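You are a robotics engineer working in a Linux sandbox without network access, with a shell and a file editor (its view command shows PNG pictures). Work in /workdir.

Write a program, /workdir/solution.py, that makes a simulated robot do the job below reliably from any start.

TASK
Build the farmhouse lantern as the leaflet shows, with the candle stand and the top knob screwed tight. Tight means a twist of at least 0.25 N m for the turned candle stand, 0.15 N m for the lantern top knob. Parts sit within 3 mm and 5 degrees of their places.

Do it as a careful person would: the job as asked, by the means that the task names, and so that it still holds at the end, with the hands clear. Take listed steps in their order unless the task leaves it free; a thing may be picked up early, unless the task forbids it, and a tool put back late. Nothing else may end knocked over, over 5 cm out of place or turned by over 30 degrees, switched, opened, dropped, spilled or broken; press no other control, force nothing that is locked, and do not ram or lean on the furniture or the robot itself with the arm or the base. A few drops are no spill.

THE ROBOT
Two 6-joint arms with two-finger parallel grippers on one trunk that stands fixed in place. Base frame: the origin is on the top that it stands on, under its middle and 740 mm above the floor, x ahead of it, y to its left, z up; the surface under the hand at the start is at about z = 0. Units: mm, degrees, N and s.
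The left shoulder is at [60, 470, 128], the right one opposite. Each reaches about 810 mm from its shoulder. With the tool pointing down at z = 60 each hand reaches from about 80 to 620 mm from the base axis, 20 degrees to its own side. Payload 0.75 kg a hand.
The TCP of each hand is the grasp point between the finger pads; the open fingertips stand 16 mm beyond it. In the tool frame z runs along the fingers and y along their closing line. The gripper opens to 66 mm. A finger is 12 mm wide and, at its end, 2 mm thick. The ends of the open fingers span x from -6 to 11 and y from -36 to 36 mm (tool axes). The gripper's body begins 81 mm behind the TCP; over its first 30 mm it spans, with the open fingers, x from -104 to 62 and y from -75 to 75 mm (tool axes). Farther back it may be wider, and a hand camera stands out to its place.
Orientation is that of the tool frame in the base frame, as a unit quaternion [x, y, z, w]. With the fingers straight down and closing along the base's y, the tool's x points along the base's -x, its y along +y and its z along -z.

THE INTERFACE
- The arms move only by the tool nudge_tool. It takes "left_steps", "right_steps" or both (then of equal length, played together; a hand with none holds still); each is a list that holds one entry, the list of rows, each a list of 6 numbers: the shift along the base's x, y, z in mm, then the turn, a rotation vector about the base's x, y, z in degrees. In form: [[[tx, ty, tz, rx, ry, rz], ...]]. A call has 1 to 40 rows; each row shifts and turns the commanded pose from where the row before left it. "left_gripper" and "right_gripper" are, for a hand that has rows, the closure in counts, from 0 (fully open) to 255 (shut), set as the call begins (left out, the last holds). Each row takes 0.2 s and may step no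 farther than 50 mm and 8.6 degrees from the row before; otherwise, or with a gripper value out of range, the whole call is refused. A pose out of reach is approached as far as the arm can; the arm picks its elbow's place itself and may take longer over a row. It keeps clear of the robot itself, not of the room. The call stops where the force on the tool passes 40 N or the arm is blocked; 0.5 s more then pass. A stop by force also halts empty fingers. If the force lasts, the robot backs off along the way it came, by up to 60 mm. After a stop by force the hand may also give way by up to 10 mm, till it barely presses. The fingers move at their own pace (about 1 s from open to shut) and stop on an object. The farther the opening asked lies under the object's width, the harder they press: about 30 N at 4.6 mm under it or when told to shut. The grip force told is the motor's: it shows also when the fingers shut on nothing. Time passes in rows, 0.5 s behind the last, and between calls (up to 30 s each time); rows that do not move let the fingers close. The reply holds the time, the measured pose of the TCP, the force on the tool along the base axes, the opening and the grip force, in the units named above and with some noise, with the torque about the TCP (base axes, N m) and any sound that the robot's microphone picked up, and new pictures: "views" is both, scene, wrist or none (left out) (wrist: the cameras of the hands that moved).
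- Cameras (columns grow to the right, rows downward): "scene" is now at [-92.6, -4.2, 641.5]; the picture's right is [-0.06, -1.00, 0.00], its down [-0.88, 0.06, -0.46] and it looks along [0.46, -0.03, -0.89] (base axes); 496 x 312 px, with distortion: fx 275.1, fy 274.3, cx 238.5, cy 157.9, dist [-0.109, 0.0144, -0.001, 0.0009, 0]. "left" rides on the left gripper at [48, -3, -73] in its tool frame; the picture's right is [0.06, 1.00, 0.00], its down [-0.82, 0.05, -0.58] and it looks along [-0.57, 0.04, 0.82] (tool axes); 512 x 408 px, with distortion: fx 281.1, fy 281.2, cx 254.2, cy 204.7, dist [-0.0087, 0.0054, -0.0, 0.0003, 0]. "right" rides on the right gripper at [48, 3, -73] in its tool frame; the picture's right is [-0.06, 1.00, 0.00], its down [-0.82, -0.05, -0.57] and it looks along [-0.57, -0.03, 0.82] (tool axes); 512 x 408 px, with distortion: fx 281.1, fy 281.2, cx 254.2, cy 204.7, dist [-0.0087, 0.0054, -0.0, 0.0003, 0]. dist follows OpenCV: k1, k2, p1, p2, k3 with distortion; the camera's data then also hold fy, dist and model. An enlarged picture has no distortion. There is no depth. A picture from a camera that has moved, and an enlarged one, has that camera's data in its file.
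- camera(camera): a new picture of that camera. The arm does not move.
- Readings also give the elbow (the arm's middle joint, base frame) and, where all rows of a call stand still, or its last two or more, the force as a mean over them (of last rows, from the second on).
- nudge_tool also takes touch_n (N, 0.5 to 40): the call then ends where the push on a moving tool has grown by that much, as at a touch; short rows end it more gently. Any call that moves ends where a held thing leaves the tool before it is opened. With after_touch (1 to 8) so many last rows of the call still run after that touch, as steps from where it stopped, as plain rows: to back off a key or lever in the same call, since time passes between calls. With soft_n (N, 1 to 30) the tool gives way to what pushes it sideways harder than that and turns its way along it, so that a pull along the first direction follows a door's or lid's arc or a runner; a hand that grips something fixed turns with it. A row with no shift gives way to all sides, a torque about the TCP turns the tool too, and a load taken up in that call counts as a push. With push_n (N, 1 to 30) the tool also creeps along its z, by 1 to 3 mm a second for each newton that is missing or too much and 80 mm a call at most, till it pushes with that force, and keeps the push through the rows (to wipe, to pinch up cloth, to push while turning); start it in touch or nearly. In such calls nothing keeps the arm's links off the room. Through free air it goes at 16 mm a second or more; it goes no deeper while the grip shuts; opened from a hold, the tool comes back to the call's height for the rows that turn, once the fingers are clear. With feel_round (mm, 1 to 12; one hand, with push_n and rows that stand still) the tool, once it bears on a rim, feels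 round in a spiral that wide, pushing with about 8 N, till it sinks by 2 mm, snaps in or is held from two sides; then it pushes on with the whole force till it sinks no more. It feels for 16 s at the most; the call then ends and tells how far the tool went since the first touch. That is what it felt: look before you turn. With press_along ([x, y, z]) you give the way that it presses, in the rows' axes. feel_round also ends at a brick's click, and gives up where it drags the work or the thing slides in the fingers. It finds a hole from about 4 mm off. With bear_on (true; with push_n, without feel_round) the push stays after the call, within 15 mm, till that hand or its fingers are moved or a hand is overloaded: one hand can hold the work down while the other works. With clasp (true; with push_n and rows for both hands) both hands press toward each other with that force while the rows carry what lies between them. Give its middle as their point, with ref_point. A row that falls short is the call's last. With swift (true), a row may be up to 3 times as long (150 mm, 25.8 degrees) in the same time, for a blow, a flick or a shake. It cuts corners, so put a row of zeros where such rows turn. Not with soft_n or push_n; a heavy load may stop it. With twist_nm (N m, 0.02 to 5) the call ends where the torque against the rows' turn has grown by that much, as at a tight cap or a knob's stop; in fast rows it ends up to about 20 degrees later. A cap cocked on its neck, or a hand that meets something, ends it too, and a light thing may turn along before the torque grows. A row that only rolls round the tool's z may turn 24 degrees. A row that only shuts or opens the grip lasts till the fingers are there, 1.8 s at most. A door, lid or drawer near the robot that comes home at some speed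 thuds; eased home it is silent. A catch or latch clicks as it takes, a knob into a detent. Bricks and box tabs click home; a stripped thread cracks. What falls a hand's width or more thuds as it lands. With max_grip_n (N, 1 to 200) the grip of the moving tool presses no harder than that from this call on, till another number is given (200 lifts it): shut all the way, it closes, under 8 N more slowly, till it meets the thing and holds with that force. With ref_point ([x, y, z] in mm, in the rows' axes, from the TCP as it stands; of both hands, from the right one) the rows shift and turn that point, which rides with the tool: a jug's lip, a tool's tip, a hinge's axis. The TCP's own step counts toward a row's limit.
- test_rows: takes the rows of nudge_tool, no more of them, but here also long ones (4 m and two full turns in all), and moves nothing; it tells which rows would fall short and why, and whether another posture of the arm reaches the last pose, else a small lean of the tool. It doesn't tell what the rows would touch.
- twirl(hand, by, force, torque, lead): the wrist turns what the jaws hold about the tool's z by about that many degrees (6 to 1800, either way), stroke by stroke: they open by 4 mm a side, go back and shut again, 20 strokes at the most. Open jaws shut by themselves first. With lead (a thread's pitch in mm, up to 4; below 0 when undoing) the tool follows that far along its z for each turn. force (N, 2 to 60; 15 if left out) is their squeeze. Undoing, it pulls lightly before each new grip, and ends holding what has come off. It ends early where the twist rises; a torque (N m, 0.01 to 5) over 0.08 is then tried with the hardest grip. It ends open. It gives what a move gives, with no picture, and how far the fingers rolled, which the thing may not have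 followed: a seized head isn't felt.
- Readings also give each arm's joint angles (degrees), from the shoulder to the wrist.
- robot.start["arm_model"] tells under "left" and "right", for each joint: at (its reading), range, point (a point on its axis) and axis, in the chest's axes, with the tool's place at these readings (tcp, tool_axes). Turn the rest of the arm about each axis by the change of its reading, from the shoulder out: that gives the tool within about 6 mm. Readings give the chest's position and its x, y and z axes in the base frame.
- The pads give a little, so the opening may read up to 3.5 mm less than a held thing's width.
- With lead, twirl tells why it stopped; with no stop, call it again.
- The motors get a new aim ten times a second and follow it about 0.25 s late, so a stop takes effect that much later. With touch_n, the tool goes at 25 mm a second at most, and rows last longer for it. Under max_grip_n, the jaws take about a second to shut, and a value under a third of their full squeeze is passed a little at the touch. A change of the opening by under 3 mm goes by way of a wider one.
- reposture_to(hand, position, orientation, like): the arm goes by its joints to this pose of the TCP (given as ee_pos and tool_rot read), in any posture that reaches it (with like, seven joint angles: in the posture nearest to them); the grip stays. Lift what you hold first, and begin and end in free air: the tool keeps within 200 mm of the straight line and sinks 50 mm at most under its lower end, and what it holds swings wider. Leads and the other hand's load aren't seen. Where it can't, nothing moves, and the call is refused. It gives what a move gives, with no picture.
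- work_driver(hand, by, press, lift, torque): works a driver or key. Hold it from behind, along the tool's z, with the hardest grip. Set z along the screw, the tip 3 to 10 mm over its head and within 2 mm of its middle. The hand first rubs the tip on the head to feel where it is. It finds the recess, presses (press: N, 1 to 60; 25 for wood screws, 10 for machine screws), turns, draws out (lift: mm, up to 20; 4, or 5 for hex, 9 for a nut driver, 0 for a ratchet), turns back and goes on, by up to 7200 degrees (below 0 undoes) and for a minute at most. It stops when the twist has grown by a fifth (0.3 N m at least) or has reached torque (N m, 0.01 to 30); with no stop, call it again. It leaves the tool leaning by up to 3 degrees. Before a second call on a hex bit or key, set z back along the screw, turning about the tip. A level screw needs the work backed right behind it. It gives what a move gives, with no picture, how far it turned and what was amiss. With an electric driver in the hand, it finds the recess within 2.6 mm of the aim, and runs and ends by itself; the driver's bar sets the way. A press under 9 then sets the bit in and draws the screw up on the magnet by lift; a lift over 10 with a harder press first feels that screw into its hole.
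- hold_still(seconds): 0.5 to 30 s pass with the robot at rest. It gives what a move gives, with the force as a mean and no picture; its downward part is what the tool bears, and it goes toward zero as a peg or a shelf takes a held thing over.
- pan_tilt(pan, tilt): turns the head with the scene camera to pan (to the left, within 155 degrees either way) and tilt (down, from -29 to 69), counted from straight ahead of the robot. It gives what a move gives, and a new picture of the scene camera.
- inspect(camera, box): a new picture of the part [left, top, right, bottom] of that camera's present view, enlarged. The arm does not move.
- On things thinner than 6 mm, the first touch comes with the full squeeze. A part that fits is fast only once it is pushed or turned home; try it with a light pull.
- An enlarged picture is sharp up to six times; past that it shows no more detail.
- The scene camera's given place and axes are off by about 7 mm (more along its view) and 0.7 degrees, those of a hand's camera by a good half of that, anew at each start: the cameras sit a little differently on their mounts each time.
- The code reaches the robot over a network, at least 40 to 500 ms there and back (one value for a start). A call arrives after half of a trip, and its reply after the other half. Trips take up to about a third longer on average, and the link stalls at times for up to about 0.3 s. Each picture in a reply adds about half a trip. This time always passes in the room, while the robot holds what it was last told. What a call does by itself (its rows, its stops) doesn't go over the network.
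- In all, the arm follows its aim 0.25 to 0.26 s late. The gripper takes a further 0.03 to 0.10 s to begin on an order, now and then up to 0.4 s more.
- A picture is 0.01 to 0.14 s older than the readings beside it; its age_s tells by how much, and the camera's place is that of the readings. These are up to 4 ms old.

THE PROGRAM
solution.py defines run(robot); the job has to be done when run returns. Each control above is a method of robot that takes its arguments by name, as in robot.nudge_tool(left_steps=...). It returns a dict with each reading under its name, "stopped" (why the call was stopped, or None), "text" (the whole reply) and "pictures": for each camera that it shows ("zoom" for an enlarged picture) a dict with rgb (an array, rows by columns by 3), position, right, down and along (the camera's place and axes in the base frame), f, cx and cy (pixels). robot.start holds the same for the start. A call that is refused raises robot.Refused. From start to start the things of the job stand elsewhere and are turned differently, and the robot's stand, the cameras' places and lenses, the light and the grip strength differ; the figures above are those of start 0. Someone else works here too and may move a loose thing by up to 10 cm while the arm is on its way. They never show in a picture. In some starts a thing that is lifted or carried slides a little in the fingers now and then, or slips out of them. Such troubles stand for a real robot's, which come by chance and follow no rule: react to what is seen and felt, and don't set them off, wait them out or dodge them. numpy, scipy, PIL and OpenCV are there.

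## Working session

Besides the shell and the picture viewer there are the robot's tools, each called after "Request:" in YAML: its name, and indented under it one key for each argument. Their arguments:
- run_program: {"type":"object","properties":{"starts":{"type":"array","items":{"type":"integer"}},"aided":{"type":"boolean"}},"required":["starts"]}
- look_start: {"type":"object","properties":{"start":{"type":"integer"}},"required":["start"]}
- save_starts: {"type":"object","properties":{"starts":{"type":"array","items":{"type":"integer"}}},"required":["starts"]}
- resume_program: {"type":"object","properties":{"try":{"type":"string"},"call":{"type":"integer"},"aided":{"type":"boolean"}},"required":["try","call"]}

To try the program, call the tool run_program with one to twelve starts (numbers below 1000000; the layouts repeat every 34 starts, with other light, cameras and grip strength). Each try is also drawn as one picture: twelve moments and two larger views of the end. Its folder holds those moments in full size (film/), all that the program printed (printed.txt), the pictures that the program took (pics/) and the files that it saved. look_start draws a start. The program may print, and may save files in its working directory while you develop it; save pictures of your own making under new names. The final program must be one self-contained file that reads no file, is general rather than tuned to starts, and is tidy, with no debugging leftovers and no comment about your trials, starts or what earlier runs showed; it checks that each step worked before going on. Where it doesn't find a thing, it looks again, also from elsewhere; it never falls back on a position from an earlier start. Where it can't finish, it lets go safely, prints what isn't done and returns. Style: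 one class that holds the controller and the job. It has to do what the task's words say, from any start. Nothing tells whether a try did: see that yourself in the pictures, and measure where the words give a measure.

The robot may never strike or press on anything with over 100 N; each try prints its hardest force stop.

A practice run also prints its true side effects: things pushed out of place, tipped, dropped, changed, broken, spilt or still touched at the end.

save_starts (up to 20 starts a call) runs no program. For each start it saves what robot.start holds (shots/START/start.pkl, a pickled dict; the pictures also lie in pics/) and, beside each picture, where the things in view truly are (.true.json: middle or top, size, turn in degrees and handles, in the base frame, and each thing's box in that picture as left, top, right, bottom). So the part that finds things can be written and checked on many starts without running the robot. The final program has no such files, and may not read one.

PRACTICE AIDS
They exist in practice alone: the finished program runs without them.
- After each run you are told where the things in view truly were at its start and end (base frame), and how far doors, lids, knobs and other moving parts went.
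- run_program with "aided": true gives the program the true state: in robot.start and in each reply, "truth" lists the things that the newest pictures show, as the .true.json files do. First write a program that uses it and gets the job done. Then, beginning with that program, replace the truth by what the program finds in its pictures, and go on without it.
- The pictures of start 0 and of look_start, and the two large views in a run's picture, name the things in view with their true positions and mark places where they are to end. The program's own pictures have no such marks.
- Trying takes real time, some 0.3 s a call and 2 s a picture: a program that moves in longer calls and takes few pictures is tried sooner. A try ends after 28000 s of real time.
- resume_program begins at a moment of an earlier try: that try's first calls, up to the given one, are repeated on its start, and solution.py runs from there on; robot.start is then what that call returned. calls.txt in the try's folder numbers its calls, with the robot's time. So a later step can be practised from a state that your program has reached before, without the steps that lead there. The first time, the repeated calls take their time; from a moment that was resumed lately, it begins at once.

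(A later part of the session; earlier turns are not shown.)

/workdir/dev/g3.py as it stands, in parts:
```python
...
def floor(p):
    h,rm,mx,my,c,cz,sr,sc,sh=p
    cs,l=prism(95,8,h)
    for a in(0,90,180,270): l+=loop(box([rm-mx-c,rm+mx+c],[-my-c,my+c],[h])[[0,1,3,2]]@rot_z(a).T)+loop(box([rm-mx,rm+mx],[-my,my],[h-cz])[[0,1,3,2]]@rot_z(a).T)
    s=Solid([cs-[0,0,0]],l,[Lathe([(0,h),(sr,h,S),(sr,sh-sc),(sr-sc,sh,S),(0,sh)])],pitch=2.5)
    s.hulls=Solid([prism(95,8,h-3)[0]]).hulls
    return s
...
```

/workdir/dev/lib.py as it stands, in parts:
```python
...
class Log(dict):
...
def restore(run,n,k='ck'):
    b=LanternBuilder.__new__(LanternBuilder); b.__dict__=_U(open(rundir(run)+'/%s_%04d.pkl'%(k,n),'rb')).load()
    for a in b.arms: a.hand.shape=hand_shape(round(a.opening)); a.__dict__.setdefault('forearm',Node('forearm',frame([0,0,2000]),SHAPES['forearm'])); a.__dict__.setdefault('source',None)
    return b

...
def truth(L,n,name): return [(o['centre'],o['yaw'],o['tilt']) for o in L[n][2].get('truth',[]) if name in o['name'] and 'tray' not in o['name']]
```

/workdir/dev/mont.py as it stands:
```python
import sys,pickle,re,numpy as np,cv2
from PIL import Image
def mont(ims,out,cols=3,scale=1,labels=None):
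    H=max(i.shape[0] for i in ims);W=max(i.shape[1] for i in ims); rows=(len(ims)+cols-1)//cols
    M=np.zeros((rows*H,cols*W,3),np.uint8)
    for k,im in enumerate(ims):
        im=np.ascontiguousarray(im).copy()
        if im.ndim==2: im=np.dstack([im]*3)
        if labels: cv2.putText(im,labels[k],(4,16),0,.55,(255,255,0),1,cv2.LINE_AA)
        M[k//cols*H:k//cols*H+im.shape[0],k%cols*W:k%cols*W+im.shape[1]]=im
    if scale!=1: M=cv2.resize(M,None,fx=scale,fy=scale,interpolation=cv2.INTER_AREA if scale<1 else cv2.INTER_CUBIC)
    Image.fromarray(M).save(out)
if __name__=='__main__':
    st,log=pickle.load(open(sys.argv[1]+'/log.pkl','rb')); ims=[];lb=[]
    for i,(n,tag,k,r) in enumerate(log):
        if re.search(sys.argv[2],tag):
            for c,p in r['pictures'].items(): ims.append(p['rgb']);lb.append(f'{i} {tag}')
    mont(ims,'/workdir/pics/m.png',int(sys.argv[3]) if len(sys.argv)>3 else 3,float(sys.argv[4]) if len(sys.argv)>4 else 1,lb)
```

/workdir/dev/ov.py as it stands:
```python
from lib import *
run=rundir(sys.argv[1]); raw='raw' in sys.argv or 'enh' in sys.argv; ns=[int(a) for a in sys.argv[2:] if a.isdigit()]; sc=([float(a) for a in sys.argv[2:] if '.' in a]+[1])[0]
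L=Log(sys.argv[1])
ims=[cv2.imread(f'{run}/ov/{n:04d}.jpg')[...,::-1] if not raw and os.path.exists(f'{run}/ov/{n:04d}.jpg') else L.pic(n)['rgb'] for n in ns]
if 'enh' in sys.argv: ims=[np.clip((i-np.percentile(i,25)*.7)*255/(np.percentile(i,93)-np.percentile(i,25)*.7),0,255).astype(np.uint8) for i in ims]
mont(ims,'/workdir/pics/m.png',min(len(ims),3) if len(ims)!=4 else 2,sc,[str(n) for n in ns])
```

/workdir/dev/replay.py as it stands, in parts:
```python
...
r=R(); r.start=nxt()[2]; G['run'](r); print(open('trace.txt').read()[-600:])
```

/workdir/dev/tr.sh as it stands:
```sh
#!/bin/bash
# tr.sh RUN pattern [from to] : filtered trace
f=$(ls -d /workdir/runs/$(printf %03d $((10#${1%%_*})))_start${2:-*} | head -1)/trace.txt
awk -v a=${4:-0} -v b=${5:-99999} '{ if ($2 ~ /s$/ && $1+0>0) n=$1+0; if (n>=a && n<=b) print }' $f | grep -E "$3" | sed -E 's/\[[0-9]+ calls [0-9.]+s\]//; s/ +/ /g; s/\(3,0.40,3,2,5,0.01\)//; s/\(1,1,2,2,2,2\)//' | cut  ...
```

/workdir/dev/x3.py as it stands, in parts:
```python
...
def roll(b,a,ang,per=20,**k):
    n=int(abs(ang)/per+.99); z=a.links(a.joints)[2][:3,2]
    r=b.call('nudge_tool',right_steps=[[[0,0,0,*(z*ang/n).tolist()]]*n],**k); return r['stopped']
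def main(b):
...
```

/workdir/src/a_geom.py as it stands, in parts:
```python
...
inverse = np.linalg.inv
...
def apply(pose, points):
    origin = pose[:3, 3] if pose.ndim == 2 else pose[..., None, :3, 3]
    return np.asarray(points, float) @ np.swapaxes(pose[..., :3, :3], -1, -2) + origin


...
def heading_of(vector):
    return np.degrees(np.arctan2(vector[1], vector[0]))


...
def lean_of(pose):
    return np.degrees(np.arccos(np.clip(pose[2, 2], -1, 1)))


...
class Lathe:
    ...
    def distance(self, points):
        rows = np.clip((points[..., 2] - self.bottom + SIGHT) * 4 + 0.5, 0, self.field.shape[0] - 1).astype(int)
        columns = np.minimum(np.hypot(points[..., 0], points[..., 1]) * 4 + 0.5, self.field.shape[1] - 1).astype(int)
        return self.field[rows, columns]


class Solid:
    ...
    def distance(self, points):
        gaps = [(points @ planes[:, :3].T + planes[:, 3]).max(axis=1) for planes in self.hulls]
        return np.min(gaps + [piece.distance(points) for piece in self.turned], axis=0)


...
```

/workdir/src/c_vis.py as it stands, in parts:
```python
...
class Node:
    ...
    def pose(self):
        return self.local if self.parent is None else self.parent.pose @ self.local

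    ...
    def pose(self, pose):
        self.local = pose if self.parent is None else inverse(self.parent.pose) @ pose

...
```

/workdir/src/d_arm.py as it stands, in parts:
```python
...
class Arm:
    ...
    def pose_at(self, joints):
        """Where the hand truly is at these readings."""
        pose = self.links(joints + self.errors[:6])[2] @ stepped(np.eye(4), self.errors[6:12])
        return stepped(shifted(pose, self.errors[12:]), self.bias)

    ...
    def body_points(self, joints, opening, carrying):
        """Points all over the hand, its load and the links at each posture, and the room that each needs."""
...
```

```bash
cd /workdir; W=250 dev/tr.sh 23 3 'lower|wiggle|travel|look_at|observe|settle|set_down|sight_load|rel ' 294 345 | cut -c1-230; python3 dev/ov.py 023_3 314 316 320 326 335 333 1.2
```

```text
 294 606s look_at_floor -> 0.03 [179.9 -99.8] -33.8 s:flo 0.62/274 s:sta 0.56/266
 295 618s travel right [-20.3 -36.4 102.5 3.6 104.5 -19.1] -> [-18.5 -36.6 102. 3.5 104.7 -17.1]
 297 624s travel left [-40.2 14.2 98.6 -7.4 73.8 -46.3] 30.40 -> [-40.1 15. 98.6 -6.9 74.2 -46.4]
 299 627s settle left [332.6 195.8 45.7] 2.50 -> [-2.1 -1.2 -1.1 0.1 0.3 0.3]
 302 631s settle left [330.5 194.9 23.9] 1.50 -> [ 0.4 -0.3 -0.4 -0.1 -0.1 0. ]
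 305 635s sight_load left -> moved [-0. -0.7 -0.1 -0.6 -0.1 0. ] l:rib 0.93/111 w 13.4 match 76 78
 307 648s travel left [ -64.1 30.5 108.2 -104.4 64.2 131.1] -> [ -63.8 31.3 107.6 -103.4 65.1 129.9]
 310 648s look_at_floor -> 0.30 [179.6 -99.7] -34.0 s:flo 0.63/279 s:sta 0.49/205
 313 648s observe left rib  -> bias [ 0.8 1.4 -1.2 -0.2 0.3 -0.1] body [ 3.1 -0.1 4.7 -0.1 4.7 -0. ]
 rel [-40.6 20.2 140.8] true [-40. 20. 141.] tilt 4.5/5 yaw 144.0
 314 654s settle left [128.1 -49.7 83.8] 2.00 [48.3 5.2 16.5] -> [ 0.3 0.5 -0.4 0. -0.1 -0.1]
 317 654s observe left rib  -> bias [ 0.8 1.7 -0.9 0.2 0.2 0. ] body [-0.9 0. 0.2 -0.2 -0.1 -0. ]
 rel [-37.3 25.9 133.7] true [-37. 26. 133.] tilt 0.5/0 yaw 146.0
 318 657s settle left [127.8 -49.4 81.7] 1.00 [48.3 5.1 15.6] -> [ 0.5 -0.3 -1. -0.2 0.1 0.3]
 320 660s sight_load left -> moved [-0.3 -0.1 1. -1.6 3.3 0. ] l:rib 0.88/128 w 13.1 match 46 85
 320 660s lower left rib 11 0.06 -> 21.13 xy [-0.3 -0.5] F [0.3 3.1 6.1] rel [-37. 21.1 126.1] true [-37. 22. 125.] tilt 2.8/2 yaw 145.0
 322 665s sight_load left -> moved [ 0.7 -0.1 1.1 0.2 2.5 0. ] l:rib 0.77/107 w 13.1 match 43 68
 322 665s wiggle left rib 9 [0. 0.] -> 12.15 xy [-0.2 0.4] F [ 0.2 -0.5 1.2] rel [-40.6 22. 118.1] true [-40. 23. 117.] tilt 2.3/2 yaw 146.0
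 324 668s sight_load left -> moved [ 0.2 -0.1 -0. -0.2 0.3 0. ] l:rib 0.77/102 w 13.1 match 68 73
 324 668s lower left rib -5.00 0.15 -> 13.01 xy [-0.8 0.3] F [-3.9 15.9 21.6] rel [-34. 24.8 118.1] true [-35. 26. 116.] tilt 2.0/2 yaw 146.0
 326 673s sight_load left -> moved [ 0.4 -0. -0.2 -0.8 0.7 -0. ] l:rib 0.83/78 w 13.2 match 58 61
 326 673s wiggle left rib -7.00 [0. 0.] -> 14.86 xy [-6.7 3.4] F [ 1.4 0.4 17.5] rel [-35.6 23.1 121.7] true [-41. 29. 120.] tilt 2.3/2 yaw 146.0
 328 678s settle left [127.9 -48.7 80.3] 2.00 [46.6 2.8 10.5] -> [-0.2 1. -2.2 0.3 0. 0.1]
 331 678s look_at_floor -> 3.09 [ 181.8 -100.6] -33.4 s:flo 0.48/279 s:sta 0.29/195
 334 678s observe left rib  -> bias [ 4.3 0.8 -0.1 0.9 -0.2 -0.1] body [ 0.7 0.1 0.6 2. -2.4 -0. ]
 rel [-36.8 29.5 133.9] true [-39. 30. 131.] tilt 2.3/3 yaw 146.0
 338 689s settle left [129.5 -50.3 78.1] 1.00 [45.7 4.6 13.1] -> [-0.7 -0.2 0.3 -0.1 -0.1 0.1]
 340 692s sight_load left -> moved [-0.8 0.1 0.6 -1.1 2.7 0. ] l:rib 0.79/134 w 13.1 match 52 82
 340 692s lower left rib 11 0.06 -> 23.34 xy [-1.7 -1.8] F [0.3 1.2 6.3] rel [-36.2 23.6 129. ] true [-39. 25. 126.] tilt 1.4/0 yaw 146.0
 342 697s sight_load left -> moved [ 1. 0.1 -0.3 0. 4.4 -0.1] l:rib 0.80/103 w 13.1 match 38 69
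 342 697s wiggle left rib 9 [-0. 0.] -> 17.43 xy [-1.9 -1.2] F [ 1.3 -2. 2.7] rel [-40.9 21.4 123.7] true [-41. 25. 121.] tilt 3.7/3 yaw 145.0
 345 703s settle left [128.8 -50.4 78.3] 2.00 [45.2 3.9 7.1] -> [ 0.2 -0.2 0.8 -0.1 -0. 0.1]Traceback (most recent call last):
  File "/workdir/dev/ov.py", line 4, in <module>
    ims=[cv2.imread(f'{run}/ov/{n:04d}.jpg')[...,::-1] if not raw and os.path.exists(f'{run}/ov/{n:04d}.jpg') else L.pic(n)['rgb'] for n in ns]
                                                                                                                   ~~~~~^^^
  File "/workdir/dev/lib.py", line 69, in pic
    def pic(s,n): return list(s.reply(n)['pictures'].values())[0]
                         ~~~~~~~~~~~~~~~~~~~~~~~~~~~~~~~~~~~~~^^^
IndexError: list index out of range
```

View /workdir/runs/023_start3/film.png

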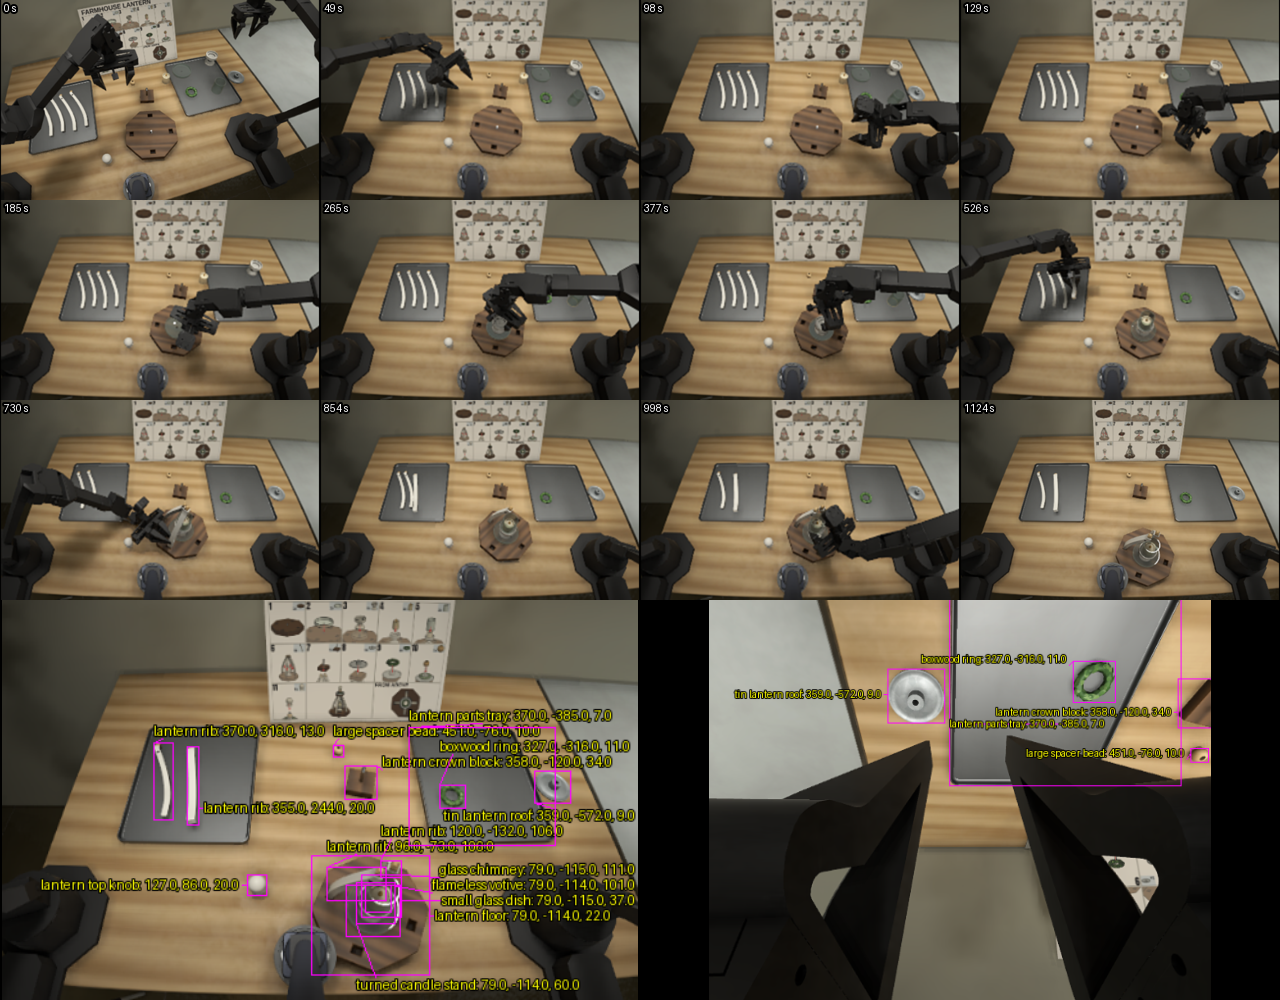

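```bash
cd /workdir/dev && python3 replay.py 23_3 324 512 513 && cat > t11.py <<'E'
from lib import *
L=Log('023_3')
def report(b,arm,j,op):
    pts,sp=arm.body_points(j[None],op,True); pts=pts[0]; out=[('ground',pts[:,2].min().round(1))]
    for x in b.bodies:
        if x is arm.load: continue
        d=x.shape.distance(apply(inverse(x.pose),pts))
        if d.min()<25: out.append((x.name,d.min().round(1),apply(inverse(arm.pose_at(j)),pts[d.argmin()]).round()))
    print(j,out)
b=restore('023_3',324,'rk'); report(b,b.left,b.left.joints,13); print(180-lean_of(b.left.hand.pose))
b=restore('023_3',513,'rk'); print(L[512][2]['text'][:900]); report(b,b.right,b.right.joints,66); print(b.floor.place,heading_of(b.floor.pose[:3,0]),[heading_of(r.pose[:3,0]) for r in b.ribs],truth(L,511,'floor'),truth(L,511,'rib'))
b=restore('023_3',512,'rk'); print(b.right.aim,np.array(L[512][1]['right_steps'][0]).shape,b.right.opening)
E
python3 t11.py; cd ..; W=200 dev/tr.sh 23 3 '.' 497 516
```

```text
EXC AssertionError((345, 'nudge_tool', 'inspect'))
1668, in assemble
  File "sol", line 1783, in _w
  File "sol", line 1644, in work_on
  File "sol", line 1753, in g
  File "sol", line 1503, in put
  File "sol", line 1476, in enter
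  File "sol", line 1753, in g
  File "sol", line 1212, in look_at_floor
  File "sol", line 1088, in picture_of
  File "sol", line 1084, in picture
  File "sol", line 927, in call
  File "sol", line 1714, in f
  File "/workdir/dev/replay.py", line 14, in g
    n,nm,r=nxt(); assert nm==name,(n,nm,name)
                         ^^^^^^^^
AssertionError: (345, 'nudge_tool', 'inspect')

 344   702s END real 104s cpu 111s

[ -63.53   40.79  108.15 -115.16   77.19  144.2 ] [('ground', np.float64(-1.8)), ('tray', np.float64(15.4), array([  24.,   32., -215.])), ('knob', np.float32(10.9), array([  24.,  -64., -112.])), ('floor', np.float64(-9.3), array([46.,  9.,  4.])), ('dish', np.float32(11.5), array([ 11.,  25., -22.])), ('stand', np.float32(24.0), array([-18.,  25., -22.])), ('chimney', np.float32(11.8), array([-87.,  20.,   9.])), ('rib', np.float64(0.1), array([-143.,   38.,    4.]))]
91.70413961961182
 497 912s look_at_floor -> 3.87 [ 164.2 -124.1] -42.5 s:flo 0.66/323 s:sta 0.46/215
 497 912s best_turn rib -> 105 
 497 912s best_stroke stand 105 -> (right,[ 1.3 -7.5 53.4],70) 
 498 926s travel left [ 20.3 -36.4 102.5 -3.6 104.5 19.1] -> [ 19.4 -35.6 100.1 -3.5 106.1 19.6]
 499 933s travel right [ 90.9 -16.9 148.4 -84.6 25.2 107.4] 66 -> [ 90.6 -16.7 149.1 -85.5 25. 108.1]
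 500 933s sight_part right stand 5 () -> . moved [-0.9 1.8 1.2 0.2 0.1 1.6] r:sta 0.94/268 like 0.23
 503 939s settle right [ 160.8 -128.8 87.1] 1.50 -> [-0.1 1.3 0.8 0.2 -0.1 -0. ]
 504 941s grip right 0 -> (57.0, 21.6)
 505 947s swing right [37.1 0. 39.9] 77 1.00 -> [ 97.3 23.6 101. -48.5 85.4 132.9] [ 166.8 -101.9 85.8] F [-1.3 -0.7 0.4] T [ 1. -23. 34.]
 506 948s grip right 66 -> (65.6, 0.0)
 510 950s look_at_floor -> 6.68 [ 167.8 -102.7] -102.4 s:flo 0.75/127
 510 950s turn_floor 105 -> [161.0, -99.0, 60.0] y32.0 t0 floor [161.0, -99.0, 22.0] y78.0 t0
 510 950s locate rib -> rib 
 511 950s look_at_floor -> 0.11 [ 167.9 -102.7] -102.6 s:flo 0.68/127
 511 950s best_turn rib -> 60 
 511 950s best_stroke stand 60 -> (right,[-0. 8.7 52. ],60) 
 512 958s !! nudge_tool stops so far: 1|stopped in row 19 (right hand): the arm was blocked (hand on something outside)
 512 958s travel right [ 47.5 28.6 94.7 45.5 95.9 -129.4] 66 MISHAP the right arm met something on its way
 512 958s turn_floor 60 MISHAP the right arm met something on its way
 513 959s !! nudge_tool stops so far: 1
 513 959s grip right 66 -> (65.8, 0.0)
 514 961s !! nudge_tool stops so far: 1
 514 961s travel right [-20.3 -36.4 102.5 3.6 104.5 -19.1] MISHAP no free way for the right arm
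 514 961s clear_hands MISHAP no free way for the right arm
 515 966s !! nudge_tool stops so far: 1
 515 966s grip right 66 -> (65.9, 0.0)
 516 968s !! nudge_tool stops so far: 1Traceback (most recent call last):
  File "/workdir/dev/t11.py", line 11, in <module>
    b=restore('023_3',513,'rk'); print(L[512][2]['text'][:900]); report(b,b.right,b.right.joints,66); print(b.floor.place,heading_of(b.floor.pose[:3,0]),[heading_of(r.pose[:3,0]) for r in b.ribs],truth(L,511,'floor'),truth(L,511,'rib'))
  File "/workdir/dev/lib.py", line 73, in restore
    b=LanternBuilder.__new__(LanternBuilder); b.__dict__=_U(open(rundir(run)+'/%s_%04d.pkl'%(k,n),'rb')).load()
                                                            ~~~~^^^^^^^^^^^^^^^^^^^^^^^^^^^^^^^^^^^^^^^
FileNotFoundError: [Errno 2] No such file or directory: '/workdir/runs/023_start3/rk_0513.pkl'
```

```bash
cd /workdir && ls -la . src dev && wc -l src/*.py && cat build.py
```

```text
.:
total 140
drwxr-xr-x  8 agent agent  4096 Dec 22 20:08 .
drwxr-xr-x 22 root  root   4096 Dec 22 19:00 ..
-rw-r--r--  1 agent agent   352 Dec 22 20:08 build.py
drwxr-xr-x  3 agent agent  4096 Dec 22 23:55 dev
drwxr-xr-x  2 agent agent  4096 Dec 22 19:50 pics
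drwxr-xr-x 35 agent agent  4096 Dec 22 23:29 runs
drwxr-xr-x 19 agent agent  4096 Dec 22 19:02 shots
-rw-r--r--  1 agent agent 96182 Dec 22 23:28 solution.py
drwxr-xr-x  2 agent agent  4096 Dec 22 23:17 src
drwxr-xr-x  3 agent agent  4096 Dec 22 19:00 start0

dev:
total 264
drwxr-xr-x 3 agent agent  4096 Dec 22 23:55 .
drwxr-xr-x 8 agent agent  4096 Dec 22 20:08 ..
drwxr-xr-x 2 agent agent  4096 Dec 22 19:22 __pycache__
-rw-r--r-- 1 agent agent  2234 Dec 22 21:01 a.txt
-rw-r--r-- 1 agent agent  1029 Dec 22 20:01 b.txt
-rw-r--r-- 1 agent agent  2590 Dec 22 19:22 base.py
-rw-r--r-- 1 agent agent  1528 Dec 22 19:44 c1.py
-rw-r--r-- 1 agent agent  1440 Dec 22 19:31 c2.py
-rw-r--r-- 1 agent agent   965 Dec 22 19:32 c3.py
-rw-r--r-- 1 agent agent   485 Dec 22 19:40 c4.py
-rw-r--r-- 1 agent agent   393 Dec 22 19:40 c5.py
-rw-r--r-- 1 agent agent 53256 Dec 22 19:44 cal.pkl
-rw-r--r-- 1 agent agent  1327 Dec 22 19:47 d1.py
-rw-r--r-- 1 agent agent  2026 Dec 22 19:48 d2.py
-rw-r--r-- 1 agent agent  2293 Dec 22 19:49 d3.py
-rw-r--r-- 1 agent agent  2282 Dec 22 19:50 d4.py
-rw-r--r-- 1 agent agent  1810 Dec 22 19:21 g1.py
-rw-r--r-- 1 agent agent  1704 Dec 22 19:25 g2.py
-rw-r--r-- 1 agent agent  2675 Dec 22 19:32 g3.py
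-rw-r--r-- 1 agent agent  2299 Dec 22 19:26 g4.py
-rw-r--r-- 1 agent agent  3013 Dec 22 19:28 g5.py
-rw-r--r-- 1 agent agent  1143 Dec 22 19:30 g6.py
-rw-r--r-- 1 agent agent   491 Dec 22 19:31 g7.py
-rw-r--r-- 1 agent agent  7994 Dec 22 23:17 harness.py
-rw-r--r-- 1 agent agent  4100 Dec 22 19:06 kin.py
-rw-r--r-- 1 agent agent  5095 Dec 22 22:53 lib.py
-rw-r--r-- 1 agent agent  1068 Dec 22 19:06 mont.py
-rw-r--r-- 1 agent agent   596 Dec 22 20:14 ov.py
-rw-r--r-- 1 agent agent  1595 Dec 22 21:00 p1.py
-rw-r--r-- 1 agent agent  1034 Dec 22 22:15 p2.py
-rw-r--r-- 1 agent agent  1113 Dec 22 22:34 p3.py
-rw-r--r-- 1 agent agent   986 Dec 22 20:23 plot.py
-rw-r--r-- 1 agent agent  1224 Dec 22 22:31 replay.py
-rw-r--r-- 1 agent agent  1131 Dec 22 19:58 t1.py
-rw-r--r-- 1 agent agent   280 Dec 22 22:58 t10.py
-rw-r--r-- 1 agent agent   843 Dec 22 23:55 t11.py
-rw-r--r-- 1 agent agent   489 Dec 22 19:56 t2.py
-rw-r--r-- 1 agent agent  1266 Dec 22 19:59 t3.py
-rw-r--r-- 1 agent agent  1125 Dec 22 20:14 t4.py
-rw-r--r-- 1 agent agent   582 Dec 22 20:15 t5.py
-rw-r--r-- 1 agent agent   829 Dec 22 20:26 t6.py
-rw-r--r-- 1 agent agent   386 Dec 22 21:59 t7.py
-rw-r--r-- 1 agent agent   873 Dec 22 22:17 t8.py
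-rw-r--r-- 1 agent agent  1096 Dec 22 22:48 t9.py
-rwxr-xr-x 1 agent agent   383 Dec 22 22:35 tr.sh
-rw-r--r-- 1 agent agent  1444 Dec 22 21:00 x1.py
-rw-r--r-- 1 agent agent   578 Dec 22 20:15 x2.py
-rw-r--r-- 1 agent agent  1273 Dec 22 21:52 x3.py
-rw-r--r-- 1 agent agent   802 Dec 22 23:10 x4.py
-rw-r--r-- 1 agent agent   119 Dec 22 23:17 x5.py

src:
total 108
drwxr-xr-x 2 agent agent  4096 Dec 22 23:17 .
drwxr-xr-x 8 agent agent  4096 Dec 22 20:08 ..
-rw-r--r-- 1 agent agent 10609 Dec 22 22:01 a_geom.py
-rw-r--r-- 1 agent agent  5560 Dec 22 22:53 b_parts.py
-rw-r--r-- 1 agent agent 16547 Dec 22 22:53 c_vis.py
-rw-r--r-- 1 agent agent  8827 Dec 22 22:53 d_arm.py
-rw-r--r-- 1 agent agent 27657 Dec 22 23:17 e_job.py
-rw-r--r-- 1 agent agent 16279 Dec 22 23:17 f_steps.py
-rw-r--r-- 1 agent agent  2577 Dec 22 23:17 g_top.py
  241 src/a_geom.py
  108 src/b_parts.py
  318 src/c_vis.py
  143 src/d_arm.py
  498 src/e_job.py
  304 src/f_steps.py
   65 src/g_top.py
 1677 total
import sys,glob
s=''.join(open(f).read() for f in sorted(glob.glob('/workdir/src/*.py')))
if sys.argv[1]!='final':
    s+=open('/workdir/dev/harness.py').read()+'\nRESUME=%r\n'%((sys.argv[2],int(sys.argv[3])) if len(sys.argv)>2 else None,)+open('/workdir/dev/'+sys.argv[1]+'.py').read()
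open('/workdir/solution.py','w').write(s); compile(s,'s','exec')
```

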